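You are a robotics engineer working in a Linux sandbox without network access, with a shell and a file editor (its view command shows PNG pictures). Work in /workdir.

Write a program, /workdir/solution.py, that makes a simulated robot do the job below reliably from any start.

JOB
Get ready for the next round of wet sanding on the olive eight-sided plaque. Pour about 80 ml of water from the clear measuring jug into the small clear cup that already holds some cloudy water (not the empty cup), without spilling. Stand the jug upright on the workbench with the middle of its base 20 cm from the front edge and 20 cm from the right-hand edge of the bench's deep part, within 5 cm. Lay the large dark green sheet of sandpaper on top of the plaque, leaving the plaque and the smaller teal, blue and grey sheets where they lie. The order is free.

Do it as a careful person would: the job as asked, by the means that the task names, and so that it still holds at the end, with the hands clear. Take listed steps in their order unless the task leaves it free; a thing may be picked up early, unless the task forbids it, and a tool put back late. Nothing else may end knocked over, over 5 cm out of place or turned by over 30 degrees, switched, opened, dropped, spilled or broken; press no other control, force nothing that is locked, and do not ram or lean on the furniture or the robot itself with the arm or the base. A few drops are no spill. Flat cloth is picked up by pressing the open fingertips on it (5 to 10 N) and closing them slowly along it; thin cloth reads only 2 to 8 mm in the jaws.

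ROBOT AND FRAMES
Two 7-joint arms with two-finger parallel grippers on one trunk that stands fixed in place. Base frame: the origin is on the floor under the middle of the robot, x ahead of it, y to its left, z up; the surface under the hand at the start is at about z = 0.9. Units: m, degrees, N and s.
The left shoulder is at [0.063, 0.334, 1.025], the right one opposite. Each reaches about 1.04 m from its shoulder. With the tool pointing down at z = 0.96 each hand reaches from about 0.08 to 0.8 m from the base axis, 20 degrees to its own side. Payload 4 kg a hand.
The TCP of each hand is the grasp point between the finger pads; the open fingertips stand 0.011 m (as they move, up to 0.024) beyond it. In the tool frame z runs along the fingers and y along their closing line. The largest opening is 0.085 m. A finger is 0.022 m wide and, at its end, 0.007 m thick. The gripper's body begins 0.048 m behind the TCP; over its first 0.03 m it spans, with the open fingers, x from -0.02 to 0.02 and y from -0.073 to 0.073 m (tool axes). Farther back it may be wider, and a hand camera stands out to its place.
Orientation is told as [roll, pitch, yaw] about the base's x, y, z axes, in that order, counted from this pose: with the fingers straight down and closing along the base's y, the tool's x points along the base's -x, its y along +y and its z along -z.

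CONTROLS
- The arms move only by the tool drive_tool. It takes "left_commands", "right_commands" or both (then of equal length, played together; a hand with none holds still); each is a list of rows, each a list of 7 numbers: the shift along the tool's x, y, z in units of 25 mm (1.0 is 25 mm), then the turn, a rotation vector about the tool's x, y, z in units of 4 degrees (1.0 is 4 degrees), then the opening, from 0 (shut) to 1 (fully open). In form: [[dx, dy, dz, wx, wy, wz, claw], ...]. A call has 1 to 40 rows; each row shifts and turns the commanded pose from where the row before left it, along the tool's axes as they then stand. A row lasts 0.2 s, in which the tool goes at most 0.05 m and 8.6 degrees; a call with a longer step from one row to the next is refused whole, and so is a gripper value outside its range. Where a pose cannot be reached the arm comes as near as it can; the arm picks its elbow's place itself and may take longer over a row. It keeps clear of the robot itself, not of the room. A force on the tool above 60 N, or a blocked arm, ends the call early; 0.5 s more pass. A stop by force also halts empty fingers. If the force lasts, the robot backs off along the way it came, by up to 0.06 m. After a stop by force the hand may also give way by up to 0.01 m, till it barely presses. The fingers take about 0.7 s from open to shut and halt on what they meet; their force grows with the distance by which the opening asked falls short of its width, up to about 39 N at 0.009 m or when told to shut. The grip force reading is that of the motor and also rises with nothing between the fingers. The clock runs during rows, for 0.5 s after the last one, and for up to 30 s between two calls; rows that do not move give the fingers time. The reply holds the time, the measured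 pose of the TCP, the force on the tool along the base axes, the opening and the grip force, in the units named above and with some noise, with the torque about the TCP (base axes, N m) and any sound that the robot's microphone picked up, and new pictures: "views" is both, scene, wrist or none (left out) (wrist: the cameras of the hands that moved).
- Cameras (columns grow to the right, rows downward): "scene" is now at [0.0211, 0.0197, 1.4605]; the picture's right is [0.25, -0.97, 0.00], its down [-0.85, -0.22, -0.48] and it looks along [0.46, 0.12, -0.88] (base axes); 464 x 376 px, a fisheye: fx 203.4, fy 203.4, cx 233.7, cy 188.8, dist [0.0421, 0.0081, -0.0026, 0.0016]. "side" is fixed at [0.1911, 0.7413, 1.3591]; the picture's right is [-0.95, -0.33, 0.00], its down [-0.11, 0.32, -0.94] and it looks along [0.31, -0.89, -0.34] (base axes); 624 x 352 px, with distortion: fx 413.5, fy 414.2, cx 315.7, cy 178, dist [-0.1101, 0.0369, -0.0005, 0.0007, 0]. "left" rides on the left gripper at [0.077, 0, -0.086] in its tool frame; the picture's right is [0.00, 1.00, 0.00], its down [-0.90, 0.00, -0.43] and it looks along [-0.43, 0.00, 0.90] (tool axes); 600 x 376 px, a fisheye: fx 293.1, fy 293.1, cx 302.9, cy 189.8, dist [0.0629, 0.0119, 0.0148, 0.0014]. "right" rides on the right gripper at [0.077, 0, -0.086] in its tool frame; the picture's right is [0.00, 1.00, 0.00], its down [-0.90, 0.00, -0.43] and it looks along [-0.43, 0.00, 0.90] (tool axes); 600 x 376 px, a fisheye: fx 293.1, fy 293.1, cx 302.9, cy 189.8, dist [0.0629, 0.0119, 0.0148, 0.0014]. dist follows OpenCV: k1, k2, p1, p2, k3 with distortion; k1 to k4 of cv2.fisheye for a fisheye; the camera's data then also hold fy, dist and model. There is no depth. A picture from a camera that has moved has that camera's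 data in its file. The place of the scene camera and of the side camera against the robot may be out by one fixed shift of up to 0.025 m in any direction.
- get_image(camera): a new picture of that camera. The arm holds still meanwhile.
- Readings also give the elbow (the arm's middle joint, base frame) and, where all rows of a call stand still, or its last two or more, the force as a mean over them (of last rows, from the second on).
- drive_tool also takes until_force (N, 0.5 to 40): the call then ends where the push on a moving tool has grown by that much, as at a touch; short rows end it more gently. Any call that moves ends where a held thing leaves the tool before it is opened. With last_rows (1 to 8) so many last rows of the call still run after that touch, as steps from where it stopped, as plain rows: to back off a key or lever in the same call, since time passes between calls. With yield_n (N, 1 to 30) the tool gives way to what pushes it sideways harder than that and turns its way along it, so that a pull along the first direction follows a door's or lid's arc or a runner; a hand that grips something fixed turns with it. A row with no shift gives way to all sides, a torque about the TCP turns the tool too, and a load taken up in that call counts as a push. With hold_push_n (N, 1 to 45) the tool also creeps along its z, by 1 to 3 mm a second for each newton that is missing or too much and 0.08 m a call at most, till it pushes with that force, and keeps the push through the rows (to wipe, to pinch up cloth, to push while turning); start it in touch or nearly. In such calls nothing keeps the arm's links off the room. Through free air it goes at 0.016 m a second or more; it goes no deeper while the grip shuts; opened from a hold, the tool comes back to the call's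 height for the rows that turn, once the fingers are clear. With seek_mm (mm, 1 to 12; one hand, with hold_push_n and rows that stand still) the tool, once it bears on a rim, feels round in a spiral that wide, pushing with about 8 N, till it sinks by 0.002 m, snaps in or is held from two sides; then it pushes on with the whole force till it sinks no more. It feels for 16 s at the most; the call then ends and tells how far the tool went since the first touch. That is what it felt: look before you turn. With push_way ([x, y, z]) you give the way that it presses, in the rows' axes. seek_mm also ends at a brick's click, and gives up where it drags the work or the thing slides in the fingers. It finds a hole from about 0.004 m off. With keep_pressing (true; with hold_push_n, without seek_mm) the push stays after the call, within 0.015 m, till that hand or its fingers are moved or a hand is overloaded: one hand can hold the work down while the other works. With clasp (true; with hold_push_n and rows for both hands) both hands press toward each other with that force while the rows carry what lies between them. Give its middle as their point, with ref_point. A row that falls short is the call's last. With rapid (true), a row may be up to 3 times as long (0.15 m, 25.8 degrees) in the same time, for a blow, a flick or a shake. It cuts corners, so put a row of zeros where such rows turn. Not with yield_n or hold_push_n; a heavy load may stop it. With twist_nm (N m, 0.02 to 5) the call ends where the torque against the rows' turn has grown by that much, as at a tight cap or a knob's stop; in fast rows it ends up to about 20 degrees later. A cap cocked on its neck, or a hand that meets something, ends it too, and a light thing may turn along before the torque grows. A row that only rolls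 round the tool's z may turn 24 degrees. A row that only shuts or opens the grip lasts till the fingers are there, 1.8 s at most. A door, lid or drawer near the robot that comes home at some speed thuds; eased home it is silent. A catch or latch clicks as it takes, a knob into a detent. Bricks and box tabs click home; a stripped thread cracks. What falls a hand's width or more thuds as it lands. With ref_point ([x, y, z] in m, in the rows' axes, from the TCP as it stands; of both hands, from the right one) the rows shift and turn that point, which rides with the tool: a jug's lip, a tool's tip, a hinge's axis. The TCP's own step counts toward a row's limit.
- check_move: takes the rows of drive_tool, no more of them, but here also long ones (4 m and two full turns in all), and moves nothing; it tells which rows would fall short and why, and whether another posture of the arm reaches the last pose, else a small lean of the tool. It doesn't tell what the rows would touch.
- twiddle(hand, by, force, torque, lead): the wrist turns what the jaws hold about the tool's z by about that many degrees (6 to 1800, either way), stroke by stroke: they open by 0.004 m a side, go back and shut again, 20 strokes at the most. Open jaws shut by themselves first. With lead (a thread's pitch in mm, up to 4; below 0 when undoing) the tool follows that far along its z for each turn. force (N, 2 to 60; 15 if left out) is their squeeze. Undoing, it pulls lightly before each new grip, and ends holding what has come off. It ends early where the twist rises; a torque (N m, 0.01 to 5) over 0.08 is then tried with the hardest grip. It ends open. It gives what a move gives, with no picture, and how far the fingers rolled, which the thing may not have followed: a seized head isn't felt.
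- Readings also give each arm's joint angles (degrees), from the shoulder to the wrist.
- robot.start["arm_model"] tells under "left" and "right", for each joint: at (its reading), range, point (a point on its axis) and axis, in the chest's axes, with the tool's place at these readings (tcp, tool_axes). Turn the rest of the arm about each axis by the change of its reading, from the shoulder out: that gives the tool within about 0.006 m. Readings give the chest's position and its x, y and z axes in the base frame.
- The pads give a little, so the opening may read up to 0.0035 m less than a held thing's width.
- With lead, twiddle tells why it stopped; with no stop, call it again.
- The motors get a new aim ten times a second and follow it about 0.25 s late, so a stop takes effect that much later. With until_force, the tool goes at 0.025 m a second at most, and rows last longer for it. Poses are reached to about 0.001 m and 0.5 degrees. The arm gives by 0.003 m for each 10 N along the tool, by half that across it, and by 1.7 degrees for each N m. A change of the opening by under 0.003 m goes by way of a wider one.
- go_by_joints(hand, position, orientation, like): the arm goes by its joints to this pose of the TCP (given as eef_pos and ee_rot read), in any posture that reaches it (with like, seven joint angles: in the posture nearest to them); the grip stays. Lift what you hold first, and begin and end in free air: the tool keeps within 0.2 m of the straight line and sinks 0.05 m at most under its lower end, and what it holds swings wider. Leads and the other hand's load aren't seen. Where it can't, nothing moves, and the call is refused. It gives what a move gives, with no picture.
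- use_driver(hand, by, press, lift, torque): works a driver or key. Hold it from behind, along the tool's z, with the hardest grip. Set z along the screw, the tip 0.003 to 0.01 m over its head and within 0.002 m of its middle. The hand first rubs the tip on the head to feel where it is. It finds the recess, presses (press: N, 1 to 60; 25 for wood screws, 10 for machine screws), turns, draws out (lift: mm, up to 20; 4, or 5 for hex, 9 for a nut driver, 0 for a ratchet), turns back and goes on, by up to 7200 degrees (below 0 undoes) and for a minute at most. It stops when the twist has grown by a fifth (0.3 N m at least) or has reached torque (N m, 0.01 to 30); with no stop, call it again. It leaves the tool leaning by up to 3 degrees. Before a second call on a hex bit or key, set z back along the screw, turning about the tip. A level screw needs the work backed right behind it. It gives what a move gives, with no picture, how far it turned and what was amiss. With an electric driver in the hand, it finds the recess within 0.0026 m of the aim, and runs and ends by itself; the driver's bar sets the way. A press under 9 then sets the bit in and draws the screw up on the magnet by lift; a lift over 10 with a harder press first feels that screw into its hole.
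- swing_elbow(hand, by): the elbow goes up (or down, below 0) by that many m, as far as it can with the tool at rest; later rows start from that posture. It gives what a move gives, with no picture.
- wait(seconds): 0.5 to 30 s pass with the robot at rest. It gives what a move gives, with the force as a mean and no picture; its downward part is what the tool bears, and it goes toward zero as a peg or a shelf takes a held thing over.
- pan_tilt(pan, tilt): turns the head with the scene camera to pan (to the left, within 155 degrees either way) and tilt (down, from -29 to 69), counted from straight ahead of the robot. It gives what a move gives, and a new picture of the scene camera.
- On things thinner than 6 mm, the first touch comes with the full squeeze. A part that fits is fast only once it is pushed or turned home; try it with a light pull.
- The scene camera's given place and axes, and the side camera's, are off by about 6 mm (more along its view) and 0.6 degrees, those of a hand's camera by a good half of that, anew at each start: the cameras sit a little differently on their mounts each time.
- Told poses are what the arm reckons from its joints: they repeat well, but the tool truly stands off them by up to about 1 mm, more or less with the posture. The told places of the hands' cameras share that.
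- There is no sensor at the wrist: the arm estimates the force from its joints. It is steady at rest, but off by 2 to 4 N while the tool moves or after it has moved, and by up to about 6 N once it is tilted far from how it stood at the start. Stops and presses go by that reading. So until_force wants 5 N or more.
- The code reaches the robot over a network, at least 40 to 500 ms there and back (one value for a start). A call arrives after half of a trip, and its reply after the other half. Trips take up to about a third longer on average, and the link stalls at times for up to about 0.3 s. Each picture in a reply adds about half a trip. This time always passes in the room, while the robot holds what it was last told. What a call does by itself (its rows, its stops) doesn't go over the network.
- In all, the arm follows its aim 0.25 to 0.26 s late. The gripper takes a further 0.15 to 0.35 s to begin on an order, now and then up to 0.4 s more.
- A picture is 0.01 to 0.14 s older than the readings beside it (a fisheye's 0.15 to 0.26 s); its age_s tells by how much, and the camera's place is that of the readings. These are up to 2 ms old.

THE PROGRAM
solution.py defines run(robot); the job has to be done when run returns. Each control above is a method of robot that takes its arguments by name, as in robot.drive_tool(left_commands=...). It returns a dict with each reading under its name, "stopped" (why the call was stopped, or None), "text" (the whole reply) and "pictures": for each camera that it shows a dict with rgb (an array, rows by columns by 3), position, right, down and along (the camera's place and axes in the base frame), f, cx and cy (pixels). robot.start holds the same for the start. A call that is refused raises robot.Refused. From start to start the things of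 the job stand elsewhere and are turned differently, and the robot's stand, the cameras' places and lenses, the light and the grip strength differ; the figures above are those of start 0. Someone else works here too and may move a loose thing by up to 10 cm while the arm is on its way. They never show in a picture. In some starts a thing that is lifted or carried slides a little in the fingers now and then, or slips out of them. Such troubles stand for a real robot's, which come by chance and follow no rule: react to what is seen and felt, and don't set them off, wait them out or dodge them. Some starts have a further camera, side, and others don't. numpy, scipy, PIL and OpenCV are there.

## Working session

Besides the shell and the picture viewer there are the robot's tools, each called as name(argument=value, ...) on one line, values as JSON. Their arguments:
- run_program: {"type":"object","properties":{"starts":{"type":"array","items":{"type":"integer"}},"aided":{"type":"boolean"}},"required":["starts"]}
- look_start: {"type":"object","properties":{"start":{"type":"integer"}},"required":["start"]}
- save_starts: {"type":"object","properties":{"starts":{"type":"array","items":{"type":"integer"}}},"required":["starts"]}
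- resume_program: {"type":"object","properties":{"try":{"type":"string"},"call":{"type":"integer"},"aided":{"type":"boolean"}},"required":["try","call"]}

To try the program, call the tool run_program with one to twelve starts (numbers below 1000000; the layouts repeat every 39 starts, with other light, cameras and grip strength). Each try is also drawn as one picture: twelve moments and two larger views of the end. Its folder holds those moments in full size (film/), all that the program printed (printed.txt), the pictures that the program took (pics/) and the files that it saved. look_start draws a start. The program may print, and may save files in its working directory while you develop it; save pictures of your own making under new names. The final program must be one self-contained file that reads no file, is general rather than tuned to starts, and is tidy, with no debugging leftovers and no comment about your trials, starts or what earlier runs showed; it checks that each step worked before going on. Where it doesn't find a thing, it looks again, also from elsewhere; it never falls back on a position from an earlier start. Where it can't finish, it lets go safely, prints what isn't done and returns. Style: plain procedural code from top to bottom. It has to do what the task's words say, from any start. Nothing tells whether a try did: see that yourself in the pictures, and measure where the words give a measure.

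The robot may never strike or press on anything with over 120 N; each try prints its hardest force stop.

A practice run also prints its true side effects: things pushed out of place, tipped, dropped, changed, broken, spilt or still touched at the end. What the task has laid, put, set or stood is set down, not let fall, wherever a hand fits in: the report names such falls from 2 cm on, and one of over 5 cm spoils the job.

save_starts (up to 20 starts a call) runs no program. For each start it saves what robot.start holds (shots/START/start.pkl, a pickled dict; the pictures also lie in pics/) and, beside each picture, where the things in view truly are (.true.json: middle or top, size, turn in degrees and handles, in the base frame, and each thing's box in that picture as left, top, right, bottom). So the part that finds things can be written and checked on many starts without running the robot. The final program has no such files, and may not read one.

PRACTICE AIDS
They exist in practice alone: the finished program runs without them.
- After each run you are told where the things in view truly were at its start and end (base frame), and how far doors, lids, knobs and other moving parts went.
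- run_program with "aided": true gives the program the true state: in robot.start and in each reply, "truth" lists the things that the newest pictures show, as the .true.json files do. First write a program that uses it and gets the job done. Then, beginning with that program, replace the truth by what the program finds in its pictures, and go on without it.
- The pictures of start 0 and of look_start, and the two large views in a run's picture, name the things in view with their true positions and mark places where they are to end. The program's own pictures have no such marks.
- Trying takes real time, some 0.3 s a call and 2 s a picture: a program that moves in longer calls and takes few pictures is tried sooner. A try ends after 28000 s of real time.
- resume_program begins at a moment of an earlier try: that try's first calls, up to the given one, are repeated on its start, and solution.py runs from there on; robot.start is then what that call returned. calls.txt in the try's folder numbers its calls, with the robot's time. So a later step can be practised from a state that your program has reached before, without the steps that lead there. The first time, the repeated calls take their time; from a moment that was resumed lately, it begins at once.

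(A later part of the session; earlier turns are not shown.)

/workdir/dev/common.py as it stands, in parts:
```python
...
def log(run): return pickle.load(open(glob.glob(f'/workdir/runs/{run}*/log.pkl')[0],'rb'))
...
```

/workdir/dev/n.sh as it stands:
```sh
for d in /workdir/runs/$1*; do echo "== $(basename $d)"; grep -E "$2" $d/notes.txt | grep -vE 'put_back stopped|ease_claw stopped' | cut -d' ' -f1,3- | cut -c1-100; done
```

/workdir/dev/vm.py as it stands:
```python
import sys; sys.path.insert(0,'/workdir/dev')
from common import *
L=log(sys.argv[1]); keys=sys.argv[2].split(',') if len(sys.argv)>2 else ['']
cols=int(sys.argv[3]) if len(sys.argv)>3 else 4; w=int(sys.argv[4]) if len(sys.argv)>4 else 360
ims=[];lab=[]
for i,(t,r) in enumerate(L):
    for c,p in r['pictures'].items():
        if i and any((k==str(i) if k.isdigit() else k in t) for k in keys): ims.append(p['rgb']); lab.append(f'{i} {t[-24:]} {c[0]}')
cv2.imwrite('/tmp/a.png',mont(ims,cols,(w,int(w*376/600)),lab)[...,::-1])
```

run_program(starts=[392,784,1175,1571,1962,2359,2750,3145,3536,3928,4319,4710], aided=false)

```text
start 392: the program ran to its end; ended at 442 s after 173 calls; force stops 0; side effects: none; picture: runs/023_start392/film.png
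truly, at the start (base frame, m): measuring jug middle [0.449, -0.037, 0.962], turned 113.0 degrees; clear plastic water cup middle [0.71, -0.03, 0.936], turned -139.0 degrees; workbench top [0.59, 0.462, 0.9], turned -90.0 degrees; dark green eight-hundred-grit sandpaper middle [0.719, -0.347, 0.902], its own corners [[0.703, -0.264, 0.905], [0.641, -0.375, 0.904], [0.735, -0.424, 0.9], [0.801, -0.313, 0.9]], 100% lying open; green resin and wood plaque middle [0.881, 0.263, 0.907], turned -11.0 degrees
truly, at the end (base frame, m): measuring jug middle [0.445, 0.008, 0.962], turned -19.0 degrees; clear plastic water cup middle [0.71, -0.03, 0.936], turned -139.0 degrees; workbench top [0.59, 0.462, 0.9], turned -90.0 degrees; dark green eight-hundred-grit sandpaper middle [0.879, 0.259, 0.919], its own corners [[0.945, 0.31, 0.921], [0.819, 0.311, 0.924], [0.82, 0.22, 0.937], [0.942, 0.2, 0.919]], 98% lying open; green resin and wood plaque middle [0.881, 0.263, 0.907], turned -11.0 degrees; lid middle [0.727, -0.611, 1.048], turned 98.0 degrees; lid middle [0.78, -0.536, 1.048], turned 98.0 degrees; tub of white pearl powder middle [0.727, -0.611, 1.035], turned 98.0 degrees; lid middle [0.723, -0.61, 1.018], turned 51.0 degrees; tub of cream glow powder middle [0.78, -0.536, 1.035], turned 98.0 degrees; lid middle [0.782, -0.535, 1.018], turned 51.0 degrees; empty clear tub middle [0.723, -0.61, 1.005], turned 51.0 degrees; dark slate three-twenty-grit sandpaper middle [0.678, -0.245, 0.901], its own corners [[0.632, -0.212, 0.902], [0.653, -0.298, 0.901], [0.726, -0.274, 0.901], [0.701, -0.197, 0.902]], 100% lying open; lid middle [0.725, -0.609, 0.988], turned 4.0 degrees; empty clear tub middle [0.782, -0.535, 1.005], turned 51.0 degrees; lid middle [0.781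, -0.536, 0.988], turned 4.0 degrees
truly, parts that move: blue scale tare button slides from 0 (shut) to 2 (open) mm: -0 at the start, -0 to -0 on the way, -0 at the end; pink scale power button slides from 0 (shut) to 2 (open) mm: -0 at the start, -0 to -0 on the way, -0 at the end

start 784: the program ran to its end; ended at 436 s after 178 calls; force stops 0; side effects: none; picture: runs/023_start784/film.png
truly, at the start (base frame, m): measuring jug middle [0.343, 0.097, 0.962], turned 161.0 degrees; clear plastic water cup middle [0.671, -0.016, 0.936], turned -33.0 degrees; workbench top [0.64, 0.512, 0.9], turned -90.0 degrees; dark green eight-hundred-grit sandpaper middle [0.769, -0.297, 0.902], its own corners [[0.753, -0.214, 0.905], [0.691, -0.325, 0.904], [0.785, -0.374, 0.9], [0.851, -0.263, 0.9]], 100% lying open; green resin and wood plaque middle [0.895, 0.358, 0.907], turned -1.0 degrees
truly, at the end (base frame, m): measuring jug middle [0.492, 0.057, 0.962], turned -17.0 degrees; clear plastic water cup middle [0.671, -0.016, 0.936], turned -33.0 degrees; workbench top [0.64, 0.512, 0.9], turned -90.0 degrees; dark green eight-hundred-grit sandpaper middle [0.898, 0.356, 0.917], its own corners [[0.953, 0.42, 0.916], [0.828, 0.396, 0.92], [0.847, 0.3, 0.911], [0.974, 0.312, 0.912]], 100% lying open; green resin and wood plaque middle [0.896, 0.358, 0.907], turned -1.0 degrees; lid middle [0.777, -0.561, 1.048], turned 98.0 degrees; tub of white pearl powder middle [0.777, -0.561, 1.035], turned 98.0 degrees; lid middle [0.773, -0.56, 1.018], turned 51.0 degrees; empty clear tub middle [0.773, -0.56, 1.005], turned 51.0 degrees; lid middle [0.83, -0.486, 1.048], turned 98.0 degrees; lid middle [0.775, -0.559, 0.988], turned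 4.0 degrees; tub of cream glow powder middle [0.83, -0.486, 1.035], turned 98.0 degrees; lid middle [0.832, -0.485, 1.018], turned 51.0 degrees; empty clear tub middle [0.775, -0.559, 0.974], turned 4.0 degrees; lid middle [0.775, -0.56, 0.957], turned -43.0 degrees; empty clear tub middle [0.832, -0.485, 1.005], turned 51.0 degrees
truly, parts that move: blue scale tare button slides from 0 (shut) to 2 (open) mm: -0 at the start, -0 to -0 on the way, -0 at the end; pink scale power button slides from 0 (shut) to 2 (open) mm: -0 at the start, -0 to -0 on the way, -0 at the end

start 1175: the program ran to its end; ended at 457 s after 191 calls; force stops 0; side effects: none; picture: runs/023_start1175/film.png
truly, at the start (base frame, m): measuring jug middle [0.425, 0.233, 0.962], turned 72.0 degrees; clear plastic water cup middle [0.757, -0.155, 0.936], turned -180.0 degrees; workbench top [0.59, 0.463, 0.9], turned -90.0 degrees; dark green eight-hundred-grit sandpaper middle [0.72, -0.346, 0.902], its own corners [[0.703, -0.264, 0.905], [0.641, -0.374, 0.904], [0.735, -0.424, 0.9], [0.801, -0.313, 0.9]], 100% lying open; green resin and wood plaque middle [0.684, 0.078, 0.907], turned 152.0 degrees
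truly, at the end (base frame, m): measuring jug middle [0.444, 0.005, 0.962], turned -19.0 degrees; clear plastic water cup middle [0.757, -0.155, 0.936], turned -180.0 degrees; workbench top [0.59, 0.463, 0.9], turned -90.0 degrees; dark green eight-hundred-grit sandpaper middle [0.682, 0.077, 0.919], its own corners [[0.756, 0.114, 0.919], [0.633, 0.139, 0.928], [0.614, 0.049, 0.936], [0.732, 0.007, 0.918]], 99% lying open; green resin and wood plaque middle [0.685, 0.077, 0.907], turned 153.0 degrees; lid middle [0.727, -0.611, 1.048], turned 98.0 degrees; lid middle [0.78, -0.535, 1.048], turned 98.0 degrees; tub of white pearl powder middle [0.727, -0.611, 1.035], turned 98.0 degrees; lid middle [0.723, -0.609, 1.018], turned 51.0 degrees; tub of cream glow powder middle [0.78, -0.535, 1.035], turned 98.0 degrees; lid middle [0.782, -0.535, 1.018], turned 51.0 degrees; empty clear tub middle [0.723, -0.609, 1.005], turned 51.0 degrees; dark slate three-twenty-grit sandpaper middle [0.684, -0.25, 0.901], its own corners [[0.637, -0.218, 0.902], [0.661, -0.303, 0.901], [0.733, -0.278, 0.901], [0.706, -0.202, 0.902]], 100% lying open; lid middle [0.725, -0.609, 0.988], turned 4.0 degrees; empty clear tub middle [0.782, -0.535, 1.005], turned 51.0 degrees; lid middle [0.782, -0.536, 0.988], turned 4.0 degrees
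truly, parts that move: blue scale tare button slides from 0 (shut) to 2 (open) mm: -0 at the start, -0 to -0 on the way, -0 at the end; pink scale power button slides from 0 (shut) to 2 (open) mm: -0 at the start, -0 to -0 on the way, -0 at the end

start 1571: the program ran to its end; ended at 323 s after 147 calls; force stops 0; side effects: none; picture: runs/023_start1571/film.png
truly, at the start (base frame, m): measuring jug middle [0.515, 0.086, 0.962], turned 111.0 degrees; clear plastic water cup middle [0.699, -0.121, 0.936], turned 32.0 degrees; workbench top [0.59, 0.413, 0.9], turned -90.0 degrees; dark green eight-hundred-grit sandpaper middle [0.72, -0.396, 0.902], its own corners [[0.703, -0.314, 0.905], [0.641, -0.424, 0.904], [0.735, -0.474, 0.9], [0.801, -0.363, 0.9]], 100% lying open; green resin and wood plaque middle [0.73, 0.218, 0.907], turned 24.0 degrees
truly, at the end (base frame, m): measuring jug middle [0.439, -0.043, 0.962], turned -22.0 degrees; clear plastic water cup middle [0.699, -0.121, 0.936], turned 32.0 degrees; workbench top [0.59, 0.413, 0.9], turned -90.0 degrees; dark green eight-hundred-grit sandpaper middle [0.732, 0.219, 0.917], its own corners [[0.754, 0.3, 0.918], [0.651, 0.225, 0.924], [0.709, 0.145, 0.928], [0.819, 0.211, 0.915]], 100% lying open; green resin and wood plaque middle [0.73, 0.218, 0.907], turned 24.0 degrees; dark slate three-twenty-grit sandpaper middle [0.684, -0.301, 0.901], its own corners [[0.638, -0.267, 0.902], [0.659, -0.353, 0.901], [0.732, -0.33, 0.901], [0.708, -0.253, 0.902]], 100% lying open; worn teal two-forty-grit sandpaper middle [0.711, -0.299, 0.9], its own corners [[0.658, -0.267, 0.9], [0.692, -0.352, 0.9], [0.759, -0.331, 0.9], [0.729, -0.247, 0.9]], 100% lying open; blue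 six-sided coaster middle [0.565, 0.78, 0.905], turned -75.0 degrees; lid middle [0.78, -0.585, 1.048], turned 98.0 degrees; olive sandpaper scrap middle [0.715, -0.282, 0.901], its own corners [[0.705, -0.256, 0.902], [0.722, -0.312, 0.901], [0.734, -0.297, 0.901], [0.734, -0.297, 0.901]], 100% lying open; lid middle [0.727, -0.661, 1.048], turned 98.0 degrees; tub of cream glow powder middle [0.78, -0.585, 1.035], turned 98.0 degrees; blue scale tare button middle [0.701, 0.538, 0.929], slid to -0.0 (shut 0.0, open 0.002); lid middle [0.782, -0.585, 1.018], turned 51.0 degrees; tub of white pearl powder middle [0.727, -0.661, 1.035], turned 98.0 degrees; pink scale power button middle [0.71, 0.564, 0.929], slid to -0.0 (shut 0.0, open 0.002)
truly, parts that move: blue scale tare button slides from 0 (shut) to 2 (open) mm: -0 at the start, -0 to -0 on the way, -0 at the end; pink scale power button slides from 0 (shut) to 2 (open) mm: -0 at the start, -0 to -0 on the way, -0 at the end

start 1962: the program ran to its end; ended at 302 s after 145 calls; force stops 0; side effects: none; picture: runs/023_start1962/film.png
truly, at the start (base frame, m): measuring jug middle [0.513, 0.298, 0.962], turned -6.0 degrees; clear plastic water cup middle [0.804, 0.039, 0.936], turned -138.0 degrees; workbench top [0.64, 0.512, 0.9], turned -90.0 degrees; dark green eight-hundred-grit sandpaper middle [0.769, -0.297, 0.902], its own corners [[0.753, -0.214, 0.905], [0.691, -0.325, 0.904], [0.785, -0.374, 0.9], [0.851, -0.263, 0.9]], 100% lying open; green resin and wood plaque middle [0.658, 0.037, 0.907], turned -178.0 degrees
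truly, at the end (base frame, m): measuring jug middle [0.489, 0.053, 0.962], turned -20.0 degrees; clear plastic water cup middle [0.804, 0.039, 0.936], turned -138.0 degrees; workbench top [0.64, 0.512, 0.9], turned -90.0 degrees; dark green eight-hundred-grit sandpaper middle [0.649, 0.036, 0.919], its own corners [[0.576, 0.078, 0.92], [0.623, -0.039, 0.926], [0.714, -0.005, 0.922], [0.678, 0.118, 0.915]], 100% lying open; green resin and wood plaque middle [0.658, 0.037, 0.907], turned -178.0 degrees; lid middle [0.777, -0.561, 1.048], turned 98.0 degrees; tub of white pearl powder middle [0.777, -0.561, 1.035], turned 98.0 degrees; lid middle [0.773, -0.56, 1.018], turned 51.0 degrees; empty clear tub middle [0.773, -0.56, 1.005], turned 51.0 degrees; lid middle [0.83, -0.486, 1.048], turned 98.0 degrees; lid middle [0.775, -0.559, 0.988], turned 4.0 degrees; tub of cream glow powder middle [0.83, -0.486, 1.035], turned 98.0 degrees; lid middle [0.832, -0.485, 1.018], turned 51.0 degrees; empty clear tub middle [0.775, -0.559, 0.974], turned 4.0 degrees; lid middle [0.775, -0.56, 0.957], turned -43.0 degrees; empty clear tub middle [0.832, -0.485, 1.005], turned 51.0 degrees
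truly, parts that move: blue scale tare button slides from 0 (shut) to 2 (open) mm: -0 at the start, -0 to -0 on the way, -0 at the end; pink scale power button slides from 0 (shut) to 2 (open) mm: -0 at the start, -0 to -0 on the way, -0 at the end

start 2359: the program ran to its end; ended at 360 s after 151 calls; force stops 0; side effects: none; picture: runs/023_start2359/film.png
truly, at the start (base frame, m): measuring jug middle [0.369, 0.24, 0.962], turned 28.0 degrees; clear plastic water cup middle [0.616, -0.082, 0.936], turned -66.0 degrees; workbench top [0.59, 0.463, 0.9], turned -90.0 degrees; dark green eight-hundred-grit sandpaper middle [0.72, -0.346, 0.902], its own corners [[0.703, -0.264, 0.905], [0.641, -0.374, 0.904], [0.735, -0.424, 0.9], [0.801, -0.313, 0.9]], 100% lying open; green resin and wood plaque middle [0.724, 0.259, 0.907], turned -145.0 degrees
truly, at the end (base frame, m): measuring jug middle [0.443, 0.008, 0.962], turned -18.0 degrees; clear plastic water cup middle [0.616, -0.082, 0.936], turned -66.0 degrees; workbench top [0.59, 0.463, 0.9], turned -90.0 degrees; dark green eight-hundred-grit sandpaper middle [0.723, 0.261, 0.917], its own corners [[0.727, 0.345, 0.918], [0.643, 0.249, 0.923], [0.718, 0.185, 0.928], [0.81, 0.273, 0.915]], 100% lying open; green resin and wood plaque middle [0.724, 0.259, 0.907], turned -145.0 degrees; lid middle [0.727, -0.611, 1.048], turned 98.0 degrees; lid middle [0.78, -0.535, 1.048], turned 98.0 degrees; tub of white pearl powder middle [0.727, -0.611, 1.035], turned 98.0 degrees; lid middle [0.723, -0.609, 1.018], turned 51.0 degrees; tub of cream glow powder middle [0.78, -0.535, 1.035], turned 98.0 degrees; lid middle [0.782, -0.535, 1.018], turned 51.0 degrees; empty clear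 tub middle [0.723, -0.609, 1.005], turned 51.0 degrees; dark slate three-twenty-grit sandpaper middle [0.684, -0.25, 0.901], its own corners [[0.637, -0.219, 0.902], [0.661, -0.304, 0.901], [0.732, -0.278, 0.901], [0.706, -0.202, 0.902]], 100% lying open; lid middle [0.725, -0.609, 0.988], turned 4.0 degrees; empty clear tub middle [0.782, -0.535, 1.005], turned 51.0 degrees; lid middle [0.782, -0.536, 0.988], turned 4.0 degrees
truly, parts that move: blue scale tare button slides from 0 (shut) to 2 (open) mm: -0 at the start, -0 to -0 on the way, -0 at the end; pink scale power button slides from 0 (shut) to 2 (open) mm: -0 at the start, -0 to -0 on the way, -0 at the end

start 2750: the program ran to its end; ended at 366 s after 148 calls; force stops 0; side effects: none; picture: runs/023_start2750/film.png
truly, at the start (base frame, m): measuring jug middle [0.388, -0.079, 0.962], turned -178.0 degrees; clear plastic water cup middle [0.815, -0.132, 0.936], turned -179.0 degrees; workbench top [0.59, 0.463, 0.9], turned -90.0 degrees; dark green eight-hundred-grit sandpaper middle [0.72, -0.346, 0.902], its own corners [[0.703, -0.264, 0.905], [0.641, -0.374, 0.904], [0.735, -0.424, 0.9], [0.801, -0.313, 0.9]], 100% lying open; green resin and wood plaque middle [0.722, 0.227, 0.907], turned 3.0 degrees; dark slate three-twenty-grit sandpaper middle [0.684, -0.251, 0.901], its own corners [[0.638, -0.217, 0.902], [0.659, -0.303, 0.9], [0.732, -0.28, 0.901], [0.708, -0.203, 0.902]], 100% lying open; worn teal two-forty-grit sandpaper middle [0.711, -0.249, 0.9], its own corners [[0.658, -0.217, 0.9], [0.692, -0.302, 0.9], [0.759, -0.281, 0.9], [0.729, -0.197, 0.9]], 100% lying open; olive sandpaper scrap middle [0.715, -0.233, 0.901], its own corners [[0.705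, -0.206, 0.902], [0.722, -0.262, 0.901], [0.733, -0.248, 0.901], [0.733, -0.248, 0.901]], 100% lying open
truly, at the end (base frame, m): measuring jug middle [0.443, 0.012, 0.962], turned -17.0 degrees; clear plastic water cup middle [0.815, -0.132, 0.936], turned -179.0 degrees; workbench top [0.59, 0.463, 0.9], turned -90.0 degrees; dark green eight-hundred-grit sandpaper middle [0.725, 0.227, 0.917], its own corners [[0.772, 0.296, 0.92], [0.654, 0.257, 0.934], [0.679, 0.164, 0.916], [0.805, 0.192, 0.913]], 100% lying open; green resin and wood plaque middle [0.722, 0.228, 0.907], turned 3.0 degrees; lid middle [0.727, -0.611, 1.048], turned 98.0 degrees; lid middle [0.78, -0.535, 1.048], turned 98.0 degrees; tub of white pearl powder middle [0.727, -0.611, 1.035], turned 98.0 degrees; lid middle [0.723, -0.609, 1.018], turned 51.0 degrees; tub of cream glow powder middle [0.78, -0.535, 1.035], turned 98.0 degrees; lid middle [0.782, -0.535, 1.018], turned 51.0 degrees; empty clear tub middle [0.723, -0.609, 1.005], turned 51.0 degrees; dark slate three-twenty-grit sandpaper middle [0.683, -0.249, 0.901], its own corners [[0.634, -0.22, 0.902], [0.662, -0.304, 0.901], [0.733, -0.273, 0.901], [0.701, -0.199, 0.902]], 100% lying open; lid middle [0.725, -0.609, 0.988], turned 4.0 degrees; empty clear tub middle [0.782, -0.535, 1.005], turned 51.0 degrees; lid middle [0.782, -0.536, 0.988], turned 4.0 degrees
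truly, parts that move: blue scale tare button slides from 0 (shut) to 2 (open) mm: -0 at the start, -0 to -0 on the way, -0 at the end; pink scale power button slides from 0 (shut) to 2 (open) mm: -0 at the start, -0 to -0 on the way, -0 at the end

start 3145: the program ran to its end; ended at 403 s after 174 calls; force stops 0; side effects: none; picture: runs/023_start3145/film.png
truly, at the start (base frame, m): measuring jug middle [0.609, 0.109, 0.962], turned 122.0 degrees; clear plastic water cup middle [0.775, -0.074, 0.936], turned -75.0 degrees; workbench top [0.64, 0.512, 0.9], turned -90.0 degrees; dark green eight-hundred-grit sandpaper middle [0.769, -0.297, 0.902], its own corners [[0.753, -0.214, 0.905], [0.691, -0.325, 0.904], [0.785, -0.374, 0.9], [0.851, -0.263, 0.9]], 100% lying open; green resin and wood plaque middle [0.899, 0.325, 0.907], turned -140.0 degrees
truly, at the end (base frame, m): measuring jug middle [0.495, 0.053, 0.962], turned -19.0 degrees; clear plastic water cup middle [0.775, -0.074, 0.936], turned -75.0 degrees; workbench top [0.64, 0.512, 0.9], turned -90.0 degrees; dark green eight-hundred-grit sandpaper middle [0.888, 0.327, 0.92], its own corners [[0.971, 0.327, 0.918], [0.871, 0.401, 0.937], [0.819, 0.334, 0.939], [0.902, 0.242, 0.919]], 95% lying open; green resin and wood plaque middle [0.899, 0.325, 0.907], turned -140.0 degrees; lid middle [0.777, -0.561, 1.048], turned 98.0 degrees; tub of white pearl powder middle [0.777, -0.561, 1.035], turned 98.0 degrees; lid middle [0.773, -0.56, 1.018], turned 51.0 degrees; empty clear tub middle [0.773, -0.56, 1.005], turned 51.0 degrees; lid middle [0.83, -0.486, 1.048], turned 98.0 degrees; lid middle [0.775, -0.559, 0.988], turned 4.0 degrees; tub of cream glow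 powder middle [0.83, -0.486, 1.035], turned 98.0 degrees; lid middle [0.832, -0.485, 1.018], turned 51.0 degrees; empty clear tub middle [0.775, -0.559, 0.974], turned 4.0 degrees; lid middle [0.775, -0.56, 0.957], turned -43.0 degrees; empty clear tub middle [0.832, -0.485, 1.005], turned 51.0 degrees
truly, parts that move: blue scale tare button slides from 0 (shut) to 2 (open) mm: -0 at the start, -0 to -0 on the way, -0 at the end; pink scale power button slides from 0 (shut) to 2 (open) mm: -0 at the start, -0 to -0 on the way, -0 at the end

start 3536: the program ran to its end; ended at 377 s after 152 calls; force stops 0; side effects: none; picture: runs/023_start3536/film.png
truly, at the start (base frame, m): measuring jug middle [0.363, 0.115, 0.962], turned 175.0 degrees; clear plastic water cup middle [0.647, -0.006, 0.936], turned 26.0 degrees; workbench top [0.59, 0.462, 0.9], turned -90.0 degrees; dark green eight-hundred-grit sandpaper middle [0.719, -0.347, 0.902], its own corners [[0.703, -0.264, 0.905], [0.641, -0.375, 0.904], [0.735, -0.424, 0.9], [0.801, -0.313, 0.9]], 100% lying open; green resin and wood plaque middle [0.814, 0.238, 0.907], turned 9.0 degrees
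truly, at the end (base frame, m): measuring jug middle [0.432, 0.007, 0.962], turned -23.0 degrees; clear plastic water cup middle [0.647, -0.006, 0.936], turned 26.0 degrees; workbench top [0.59, 0.462, 0.9], turned -90.0 degrees; dark green eight-hundred-grit sandpaper middle [0.818, 0.238, 0.916], its own corners [[0.859, 0.311, 0.918], [0.742, 0.264, 0.916], [0.779, 0.173, 0.915], [0.901, 0.209, 0.913]], 100% lying open; green resin and wood plaque middle [0.815, 0.239, 0.907], turned 9.0 degrees; lid middle [0.727, -0.611, 1.048], turned 98.0 degrees; lid middle [0.78, -0.536, 1.048], turned 98.0 degrees; tub of white pearl powder middle [0.727, -0.611, 1.035], turned 98.0 degrees; lid middle [0.723, -0.61, 1.018], turned 51.0 degrees; tub of cream glow powder middle [0.78, -0.536, 1.035], turned 98.0 degrees; lid middle [0.782, -0.535, 1.018], turned 51.0 degrees; empty clear tub middle [0.723, -0.61, 1.005], turned 51.0 degrees; dark slate three-twenty-grit sandpaper middle [0.684, -0.251, 0.901], its own corners [[0.638, -0.217, 0.902], [0.658, -0.303, 0.901], [0.731, -0.28, 0.901], [0.708, -0.203, 0.902]], 100% lying open; lid middle [0.725, -0.609, 0.988], turned 4.0 degrees; empty clear tub middle [0.782, -0.535, 1.005], turned 51.0 degrees; lid middle [0.781, -0.536, 0.988], turned 4.0 degrees
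truly, parts that move: blue scale tare button slides from 0 (shut) to 2 (open) mm: -0 at the start, -0 to -0 on the way, -0 at the end; pink scale power button slides from 0 (shut) to 2 (open) mm: -0 at the start, -0 to -0 on the way, -0 at the end

start 3928: the program ran to its end; ended at 327 s after 148 calls; force stops 0; side effects: none; picture: runs/023_start3928/film.png
truly, at the start (base frame, m): measuring jug middle [0.439, -0.126, 0.962], turned 36.0 degrees; clear plastic water cup middle [0.754, 0.001, 0.936], turned -145.0 degrees; workbench top [0.64, 0.462, 0.9], turned -90.0 degrees; dark green eight-hundred-grit sandpaper middle [0.769, -0.347, 0.902], its own corners [[0.753, -0.264, 0.905], [0.691, -0.375, 0.904], [0.785, -0.424, 0.9], [0.851, -0.313, 0.9]], 100% lying open; green resin and wood plaque middle [0.732, 0.276, 0.907], turned -15.0 degrees
truly, at the end (base frame, m): measuring jug middle [0.49, 0.005, 0.962], turned -20.0 degrees; clear plastic water cup middle [0.754, 0.001, 0.936], turned -145.0 degrees; workbench top [0.64, 0.462, 0.9], turned -90.0 degrees; dark green eight-hundred-grit sandpaper middle [0.723, 0.278, 0.918], its own corners [[0.774, 0.343, 0.917], [0.653, 0.311, 0.922], [0.675, 0.224, 0.916], [0.798, 0.236, 0.918]], 94% lying open; green resin and wood plaque middle [0.732, 0.276, 0.907], turned -15.0 degrees; lid middle [0.777, -0.611, 1.048], turned 98.0 degrees; tub of white pearl powder middle [0.777, -0.611, 1.035], turned 98.0 degrees; lid middle [0.773, -0.61, 1.018], turned 51.0 degrees; lid middle [0.83, -0.536, 1.048], turned 98.0 degrees; dark slate three-twenty-grit sandpaper middle [0.733, -0.25, 0.901], its own corners [[0.689, -0.215, 0.902], [0.706, -0.302, 0.901], [0.78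, -0.281, 0.901], [0.759, -0.204, 0.902]], 100% lying open; empty clear tub middle [0.773, -0.61, 1.005], turned 51.0 degrees; tub of cream glow powder middle [0.83, -0.536, 1.035], turned 98.0 degrees; lid middle [0.832, -0.535, 1.018], turned 51.0 degrees; lid middle [0.775, -0.609, 0.988], turned 4.0 degrees; empty clear tub middle [0.832, -0.535, 1.005], turned 51.0 degrees; empty clear tub middle [0.775, -0.609, 0.974], turned 4.0 degrees
truly, parts that move: blue scale tare button slides from 0 (shut) to 2 (open) mm: -0 at the start, -0 to -0 on the way, -0 at the end; pink scale power button slides from 0 (shut) to 2 (open) mm: -0 at the start, -0 to -0 on the way, -0 at the end

start 4319: the program ran to its end; ended at 383 s after 175 calls; force stops 0; side effects: none; picture: runs/023_start4319/film.png
truly, at the start (base frame, m): measuring jug middle [0.748, -0.026, 0.962], turned -80.0 degrees; clear plastic water cup middle [0.855, -0.19, 0.936], turned -8.0 degrees; workbench top [0.64, 0.462, 0.9], turned -90.0 degrees; dark green eight-hundred-grit sandpaper middle [0.769, -0.347, 0.902], its own corners [[0.753, -0.264, 0.905], [0.691, -0.375, 0.904], [0.785, -0.424, 0.9], [0.851, -0.313, 0.9]], 100% lying open; green resin and wood plaque middle [0.863, 0.319, 0.907], turned -80.0 degrees
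truly, at the end (base frame, m): measuring jug middle [0.493, 0.008, 0.962], turned -20.0 degrees; clear plastic water cup middle [0.855, -0.19, 0.936], turned -8.0 degrees; workbench top [0.64, 0.462, 0.9], turned -90.0 degrees; dark green eight-hundred-grit sandpaper middle [0.855, 0.321, 0.918], its own corners [[0.884, 0.398, 0.923], [0.778, 0.331, 0.922], [0.823, 0.253, 0.917], [0.94, 0.304, 0.917]], 99% lying open; green resin and wood plaque middle [0.861, 0.318, 0.907], turned -80.0 degrees; lid middle [0.777, -0.611, 1.048], turned 98.0 degrees; tub of white pearl powder middle [0.777, -0.611, 1.035], turned 98.0 degrees; lid middle [0.773, -0.61, 1.018], turned 51.0 degrees; lid middle [0.83, -0.536, 1.048], turned 98.0 degrees; dark slate three-twenty-grit sandpaper middle [0.734, -0.251, 0.901], its own corners [[0.688, -0.218, 0.902], [0.71, -0.304, 0.901], [0.782, -0.279, 0.901], [0.757, -0.203, 0.902]], 100% lying open; tub of cream glow powder middle [0.83, -0.536, 1.035], turned 98.0 degrees; empty clear tub middle [0.773, -0.61, 1.005], turned 51.0 degrees; lid middle [0.832, -0.535, 1.018], turned 51.0 degrees; lid middle [0.775, -0.609, 0.988], turned 4.0 degrees; empty clear tub middle [0.832, -0.535, 1.005], turned 51.0 degrees; empty clear tub middle [0.775, -0.609, 0.974], turned 4.0 degrees
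truly, parts that move: blue scale tare button slides from 0 (shut) to 2 (open) mm: -0 at the start, -0 to -0 on the way, -0 at the end; pink scale power button slides from 0 (shut) to 2 (open) mm: -0 at the start, -0 to -0 on the way, -0 at the end

start 4710: the program ran to its end; ended at 334 s after 148 calls; force stops 0; side effects: none; picture: runs/023_start4710/film.png
truly, at the start (base frame, m): measuring jug middle [0.35, -0.097, 0.962], turned -80.0 degrees; clear plastic water cup middle [0.602, -0.14, 0.936], turned -122.0 degrees; workbench top [0.59, 0.462, 0.9], turned -90.0 degrees; dark green eight-hundred-grit sandpaper middle [0.719, -0.347, 0.902], its own corners [[0.703, -0.264, 0.905], [0.641, -0.375, 0.904], [0.735, -0.424, 0.9], [0.801, -0.313, 0.9]], 100% lying open; green resin and wood plaque middle [0.677, 0.062, 0.907], turned -160.0 degrees
truly, at the end (base frame, m): measuring jug middle [0.443, 0.009, 0.962], turned -17.0 degrees; clear plastic water cup middle [0.602, -0.14, 0.936], turned -122.0 degrees; workbench top [0.59, 0.462, 0.9], turned -90.0 degrees; dark green eight-hundred-grit sandpaper middle [0.675, 0.066, 0.917], its own corners [[0.696, 0.147, 0.918], [0.594, 0.072, 0.921], [0.653, -0.008, 0.916], [0.762, 0.06, 0.914]], 100% lying open; green resin and wood plaque middle [0.677, 0.062, 0.907], turned -160.0 degrees; lid middle [0.727, -0.611, 1.048], turned 98.0 degrees; lid middle [0.78, -0.536, 1.048], turned 98.0 degrees; tub of white pearl powder middle [0.727, -0.611, 1.035], turned 98.0 degrees; lid middle [0.723, -0.61, 1.018], turned 51.0 degrees; tub of cream glow powder middle [0.78, -0.536, 1.035], turned 98.0 degrees; lid middle [0.782, -0.535, 1.018], turned 51.0 degrees; empty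 clear tub middle [0.723, -0.61, 1.005], turned 51.0 degrees; dark slate three-twenty-grit sandpaper middle [0.684, -0.251, 0.901], its own corners [[0.638, -0.217, 0.902], [0.659, -0.303, 0.901], [0.732, -0.28, 0.901], [0.708, -0.203, 0.902]], 100% lying open; lid middle [0.725, -0.609, 0.988], turned 4.0 degrees; empty clear tub middle [0.782, -0.535, 1.005], turned 51.0 degrees; lid middle [0.781, -0.536, 0.988], turned 4.0 degrees
truly, parts that move: blue scale tare button slides from 0 (shut) to 2 (open) mm: -0 at the start, -0 to -0 on the way, -0 at the end; pink scale power button slides from 0 (shut) to 2 (open) mm: -0 at the start, -0 to -0 on the way, -0 at the end
```

```bash
cd /workdir; sh dev/n.sh 023 '!|pours|laid' | grep -v 'carry_by_rim stopped'; cat runs/023*/printed.txt; for d in runs/023*; do echo ${d:14} $(grep -E " sag " $d/notes.txt | awk '{printf "%s ", $4}'); done
```

```text
== 023_start1175
127 !plaque moved
133 !REFUSED carry_sheet:travel go_by_joints it found no way there; nothing moved
135 !TXT carry_sheet:travel right hand out of reach, approached as far as the arm can: row 3 (row 3:
138 !TXT carry_sheet:travel right hand out of reach, approached as far as the arm can: row 3 (row 3:
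139 !REFUSED carry_sheet:travel go_by_joints it found no way there; nothing moved
140 !TXT carry_sheet:travel right hand out of reach, approached as far as the arm can: row 1 (row 1:
141 !STOP carry_sheet:let_go stopped in row 3 (right hand): the force on the tool changed by as much
144 !TXT carry_sheet:let_go right hand out of reach, approached as far as the arm can: row 6 (row 6:
177 laid left in 344 lean 20
189 pours [ 69.1 116.2 152.5] = 83.4 cpu 19
== 023_start1571
133 laid right in 394 lean 30
143 !GBJ right [ 39.  -1.   0. 102.  -0.  53.   0.] [ 19.  -0. -19. 102.  -0.  53.   1.]
147 pours [ 64.5 119.8 139.7] = 75.2 cpu 19
== 023_start1962
133 laid right in 104 lean 25
145 pours [ 66.4 112.3 149.1] = 82.8 cpu 19
== 023_start2359
137 laid right in 406 lean 35
151 pours [ 65.6 115.3 143.4] = 77.8 cpu 18
== 023_start2750
134 laid right in 376 lean 35
148 pours [ 65.  112.5 150.5] = 85.5 cpu 18
== 023_start3145
134 laid right in 57 lean 5
160 laid left in 322 lean 35
174 pours [ 66.7 116.5 147.4] = 80.8 cpu 19
== 023_start3536
135 laid right in 382 lean 45
152 pours [ 66.5 116.1 147.9] = 81.4 cpu 18
== 023_start392
133 laid right in 148 lean 25
159 laid left in 360 lean 25
173 pours [ 65.9 116.6 145. ] = 79.1 cpu 20
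== 023_start3928
134 laid right in 368 lean 45
148 pours [ 65.2 117.  144.7] = 79.4 cpu 19
== 023_start4319
135 laid right in 135 lean 15
161 laid left in 22 lean 25
175 pours [ 66.  114.7 145.8] = 79.8 cpu 19
== 023_start4710
31 !unseen jug 348,-83 0d s0.85 l0.001 
136 laid right in 392 lean 15
148 pours [ 64.  116.5 143.5] = 79.5 cpu 19
== 023_start784
31 !unseen jug 356,93 0d s0.85 l0.001 
34 !unseen jug 356,93 0d s0.81 l0.000 
34 !unseen jug 356,93 0d s0.78 l0.013 
138 laid right in 57 lean 5
164 laid left in 370 lean 25
178 pours [ 65.  117.1 145.7] = 80.6 cpu 20
1175 0.6 0.6 0.0 0.0
1571 -0.6 -0.6 0.0 -0.6
1962 6.4 7.0 7.0 7.0
2359 0.0 0.0 0.0 0.0
2750 0.0 0.6 0.0 0.0
3145 0.6 0.6 0.6 0.0
3536 0.0 7.5 8.7 8.7
392 0.0 0.6 0.6 0.0
3928 0.0 4.1 4.1 3.5
4319 0.6 1.2 0.6 0.6
4710 0.0 0.0 0.0 0.0
784 0.0 0.0 0.0 0.0
```

```bash
cd /workdir && python3 - <<'E'
import glob,os,pickle,numpy as np
np.set_printoptions(suppress=True,linewidth=200)
def st(r,h): return '%s %s J%s'%(np.round(r[h+'_eef_pos'],2),np.int32(r[h+'_ee_rot']),np.int32(r[h+'_joint angles']))
for d in sorted(glob.glob('runs/01[4-9]*')+glob.glob('runs/02[23]*')):
    N=[l.split() for l in open(d+'/notes.txt') if 'REFUSED' in l]
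    if not N: continue
    L=pickle.load(open(d+'/log.pkl','rb'))
    for e in N:
        i=int(e[0]); h='left' if 'left_commands' in L[i+1][1]['kw'] else 'right'; o='left' if h=='right' else 'right'
        print(d[5:8],d[14:],e[3][:5],h[0],st(L[i][1],h),'->',st(L[i+1][1],h),'o',np.round(L[i][1][o+'_eef_pos'],2))
L=pickle.load(open('runs/023_start1175/log.pkl','rb'))
for i in range(122,148):
    t,r=L[i]
    if r['call'] in('wait','get_image') or r['kw'].get('hand')=='left' or 'left_commands' in r['kw']: continue
    print(i,t,r['call'][:2],st(r,'right'))
E
grep -E "^13[58] " runs/023_start1175/notes.txt | cut -c1-220
```

```text
135 333.0 !TXT carry_sheet:travel right hand out of reach, approached as far as the arm can: row 3 (row 3: the arm would meet the other arm; short by 0.032 m and 0.0 degrees)
138 337.7 !TXT carry_sheet:travel right hand out of reach, approached as far as the arm can: row 3 (row 3: the arm would meet the other arm; short by 0.032 m and 0.0 degrees)Traceback (most recent call last):
  File "<stdin>", line 5, in <module>
FileNotFoundError: [Errno 2] No such file or directory: 'runs/015_start72/notes.txt'
```

```bash
cd /workdir && cat > dev/refused.py <<'E'
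import glob,os,pickle,numpy as np,sys
np.set_printoptions(suppress=True,linewidth=200)
def f(v,k=1): return ','.join('%d'%round(k*x) for x in v)
def st(r,h): return '%s r%s J%s'%(f(r[h+'_eef_pos'],100),f(r[h+'_ee_rot']),f(r[h+'_joint angles']))
if __name__=='__main__':
  for d in sorted(sum([glob.glob(f'runs/{a}*') for a in sys.argv[1:]],[])):
    N=[l.split() for l in open(d+'/notes.txt') if 'REFUSED' in l]
    if not N: continue
    L=pickle.load(open(d+'/log.pkl','rb'))
    for e in N:
        i=int(e[0]); h='left' if 'left_commands' in L[i+1][1]['kw'] else 'right'; o='left' if h=='right' else 'right'
        print(d[5:8],d[14:],e[3][:5],h[0],st(L[i][1],h),'->',st(L[i+1][1],h),'o',f(L[i][1][o+'_eef_pos'],100))
E
python3 dev/refused.py 018 019 022 023; python3 - <<'E'
import sys; sys.path.insert(0,'dev')
from refused import *
L=pickle.load(open('runs/023_start1175/log.pkl','rb'))
for i in range(122,148):
    t,r=L[i]
    if r['call'] in('wait','get_image'): continue
    h='left' if r['kw'].get('hand')=='left' or 'left_commands' in r['kw'] else 'right'
    print(i,t,r['call'][:2],h[0],st(r,h))
E
python3 dev/vm.py 023_start1175 127,133,plaque_is 2 600; cp /tmp/a.png /tmp/b.png; python3 dev/vm.py 019_start131 plaque_is 1 600; python3 -c "
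import cv2,numpy as np; cv2.imwrite('/tmp/a.png',np.hstack([cv2.imread('/tmp/b.png')[:376,:600],cv2.imread('/tmp/a.png')[:376]]))"
```

```text
018 110 carry l 47,14,117 r0,0,-122 J26,20,2,60,-1,101,-82 -> 79,22,117 r-35,0,114 J16,45,-8,27,30,82,48 o 48,-39,119
018 113 park: l 56,9,110 r0,74,140 J10,12,0,132,43,-45,-25 -> 41,58,118 r0,25,-145 J-101,-2,-61,87,176,-69,-175 o 75,-10,108
019 118 carry l 42,20,117 r0,0,-122 J21,10,1,73,0,97,-78 -> 69,29,117 r-25,0,148 J14,44,-4,24,28,104,24 o 48,-39,118
019 123 carry l 42,20,117 r0,0,-118 J20,10,1,73,0,97,-81 -> 73,26,117 r-25,0,124 J12,43,-11,26,28,95,43 o 48,-39,118
019 127 pour: l 41,57,119 r0,25,-145 J-28,-3,7,89,0,69,0 -> 68,3,110 r0,77,148 J58,35,55,114,35,-51,-49 o 86,-18,108
022 118 carry l 41,20,117 r0,0,-118 J21,8,2,75,0,97,-82 -> 69,29,117 r-25,0,148 J14,43,-5,25,28,103,24 o 48,-39,118
022 134 pour: l 41,57,118 r0,25,-145 J-32,-3,3,89,0,69,0 -> 65,6,110 r0,77,148 J148,-45,104,121,-21,-42,58 o 85,-15,108
022 141 carry r 61,-40,117 r0,0,152 J-7,40,3,24,-2,115,-20 -> 70,18,117 r-45,0,148 J31,49,-4,25,-16,66,-63 o 41,57,118
023 1175 carry r 48,-39,118 r0,25,172 J-2,-3,7,89,0,69,0 -> 58,5,117 r25,0,-106 J41,43,-21,26,38,100,29 o 59,12,110
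023 1175 carry r 61,7,115 r24,3,-104 J44,46,-2,23,21,96,35 -> 59,7,114 r22,2,-107 J45,47,-2,22,21,99,32 o 59,12,110
122 lay_sheet:pinch_sheet dr r 71,-36,101 r0,0,-30 J-4,54,-3,28,3,98,152
123 carry_sheet:travel dr r 61,-36,117 r0,0,-30 J-4,40,-4,26,3,115,152
124 carry_sheet:travel go r 58,5,117 r25,0,-106 J47,42,2,27,20,98,34
125 carry_sheet:travel dr r 64,9,100 r25,0,-106 J46,51,0,40,22,77,26
128 park:travel dr r 58,5,117 r25,0,-106 J46,42,0,28,22,98,33
129 park:travel go r 48,-39,118 r0,25,172 J-2,-3,7,89,0,69,1
130 locate:travel go l 59,12,110 r0,43,157 J19,9,-3,102,1,25,0
131 locate:set_claw dr l 59,12,110 r0,43,157 J19,9,-3,102,0,25,0
134 carry_sheet:travel dr r 58,5,117 r25,0,-106 J41,43,-21,26,38,100,29
135 carry_sheet:travel dr r 60,7,113 r24,6,-104 J36,41,-23,40,34,86,25
136 carry_sheet:travel dr r 60,7,115 r24,2,-105 J41,47,-20,22,37,98,31
137 carry_sheet:travel go r 58,5,117 r25,0,-107 J46,42,-1,26,23,99,33
138 carry_sheet:travel dr r 60,7,113 r24,6,-104 J43,40,-3,39,20,84,31
139 carry_sheet:travel dr r 61,7,115 r24,3,-104 J44,46,-2,23,21,96,35
140 carry_sheet:travel dr r 59,7,114 r22,2,-107 J45,47,-2,22,21,99,32
141 carry_sheet:let_go dr r 59,7,114 r22,2,-107 J45,45,-2,25,20,97,31
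142 let_go:ease_claw dr r 59,7,114 r22,2,-107 J45,45,-2,25,20,97,31
143 ease_claw:set_claw dr r 59,7,114 r22,2,-107 J45,45,-2,25,20,97,31
144 carry_sheet:let_go dr r 57,8,118 r22,2,-107 J47,52,0,1,21,113,36
145 park:travel go l 41,58,118 r0,25,-145 J-32,-3,3,89,0,69,1
146 locate:travel go r 54,0,110 r0,44,-145 J33,11,-1,101,-1,25,2
147 locate:set_claw dr r 54,0,110 r0,44,-145 J33,11,-1,100,-1,25,2
```

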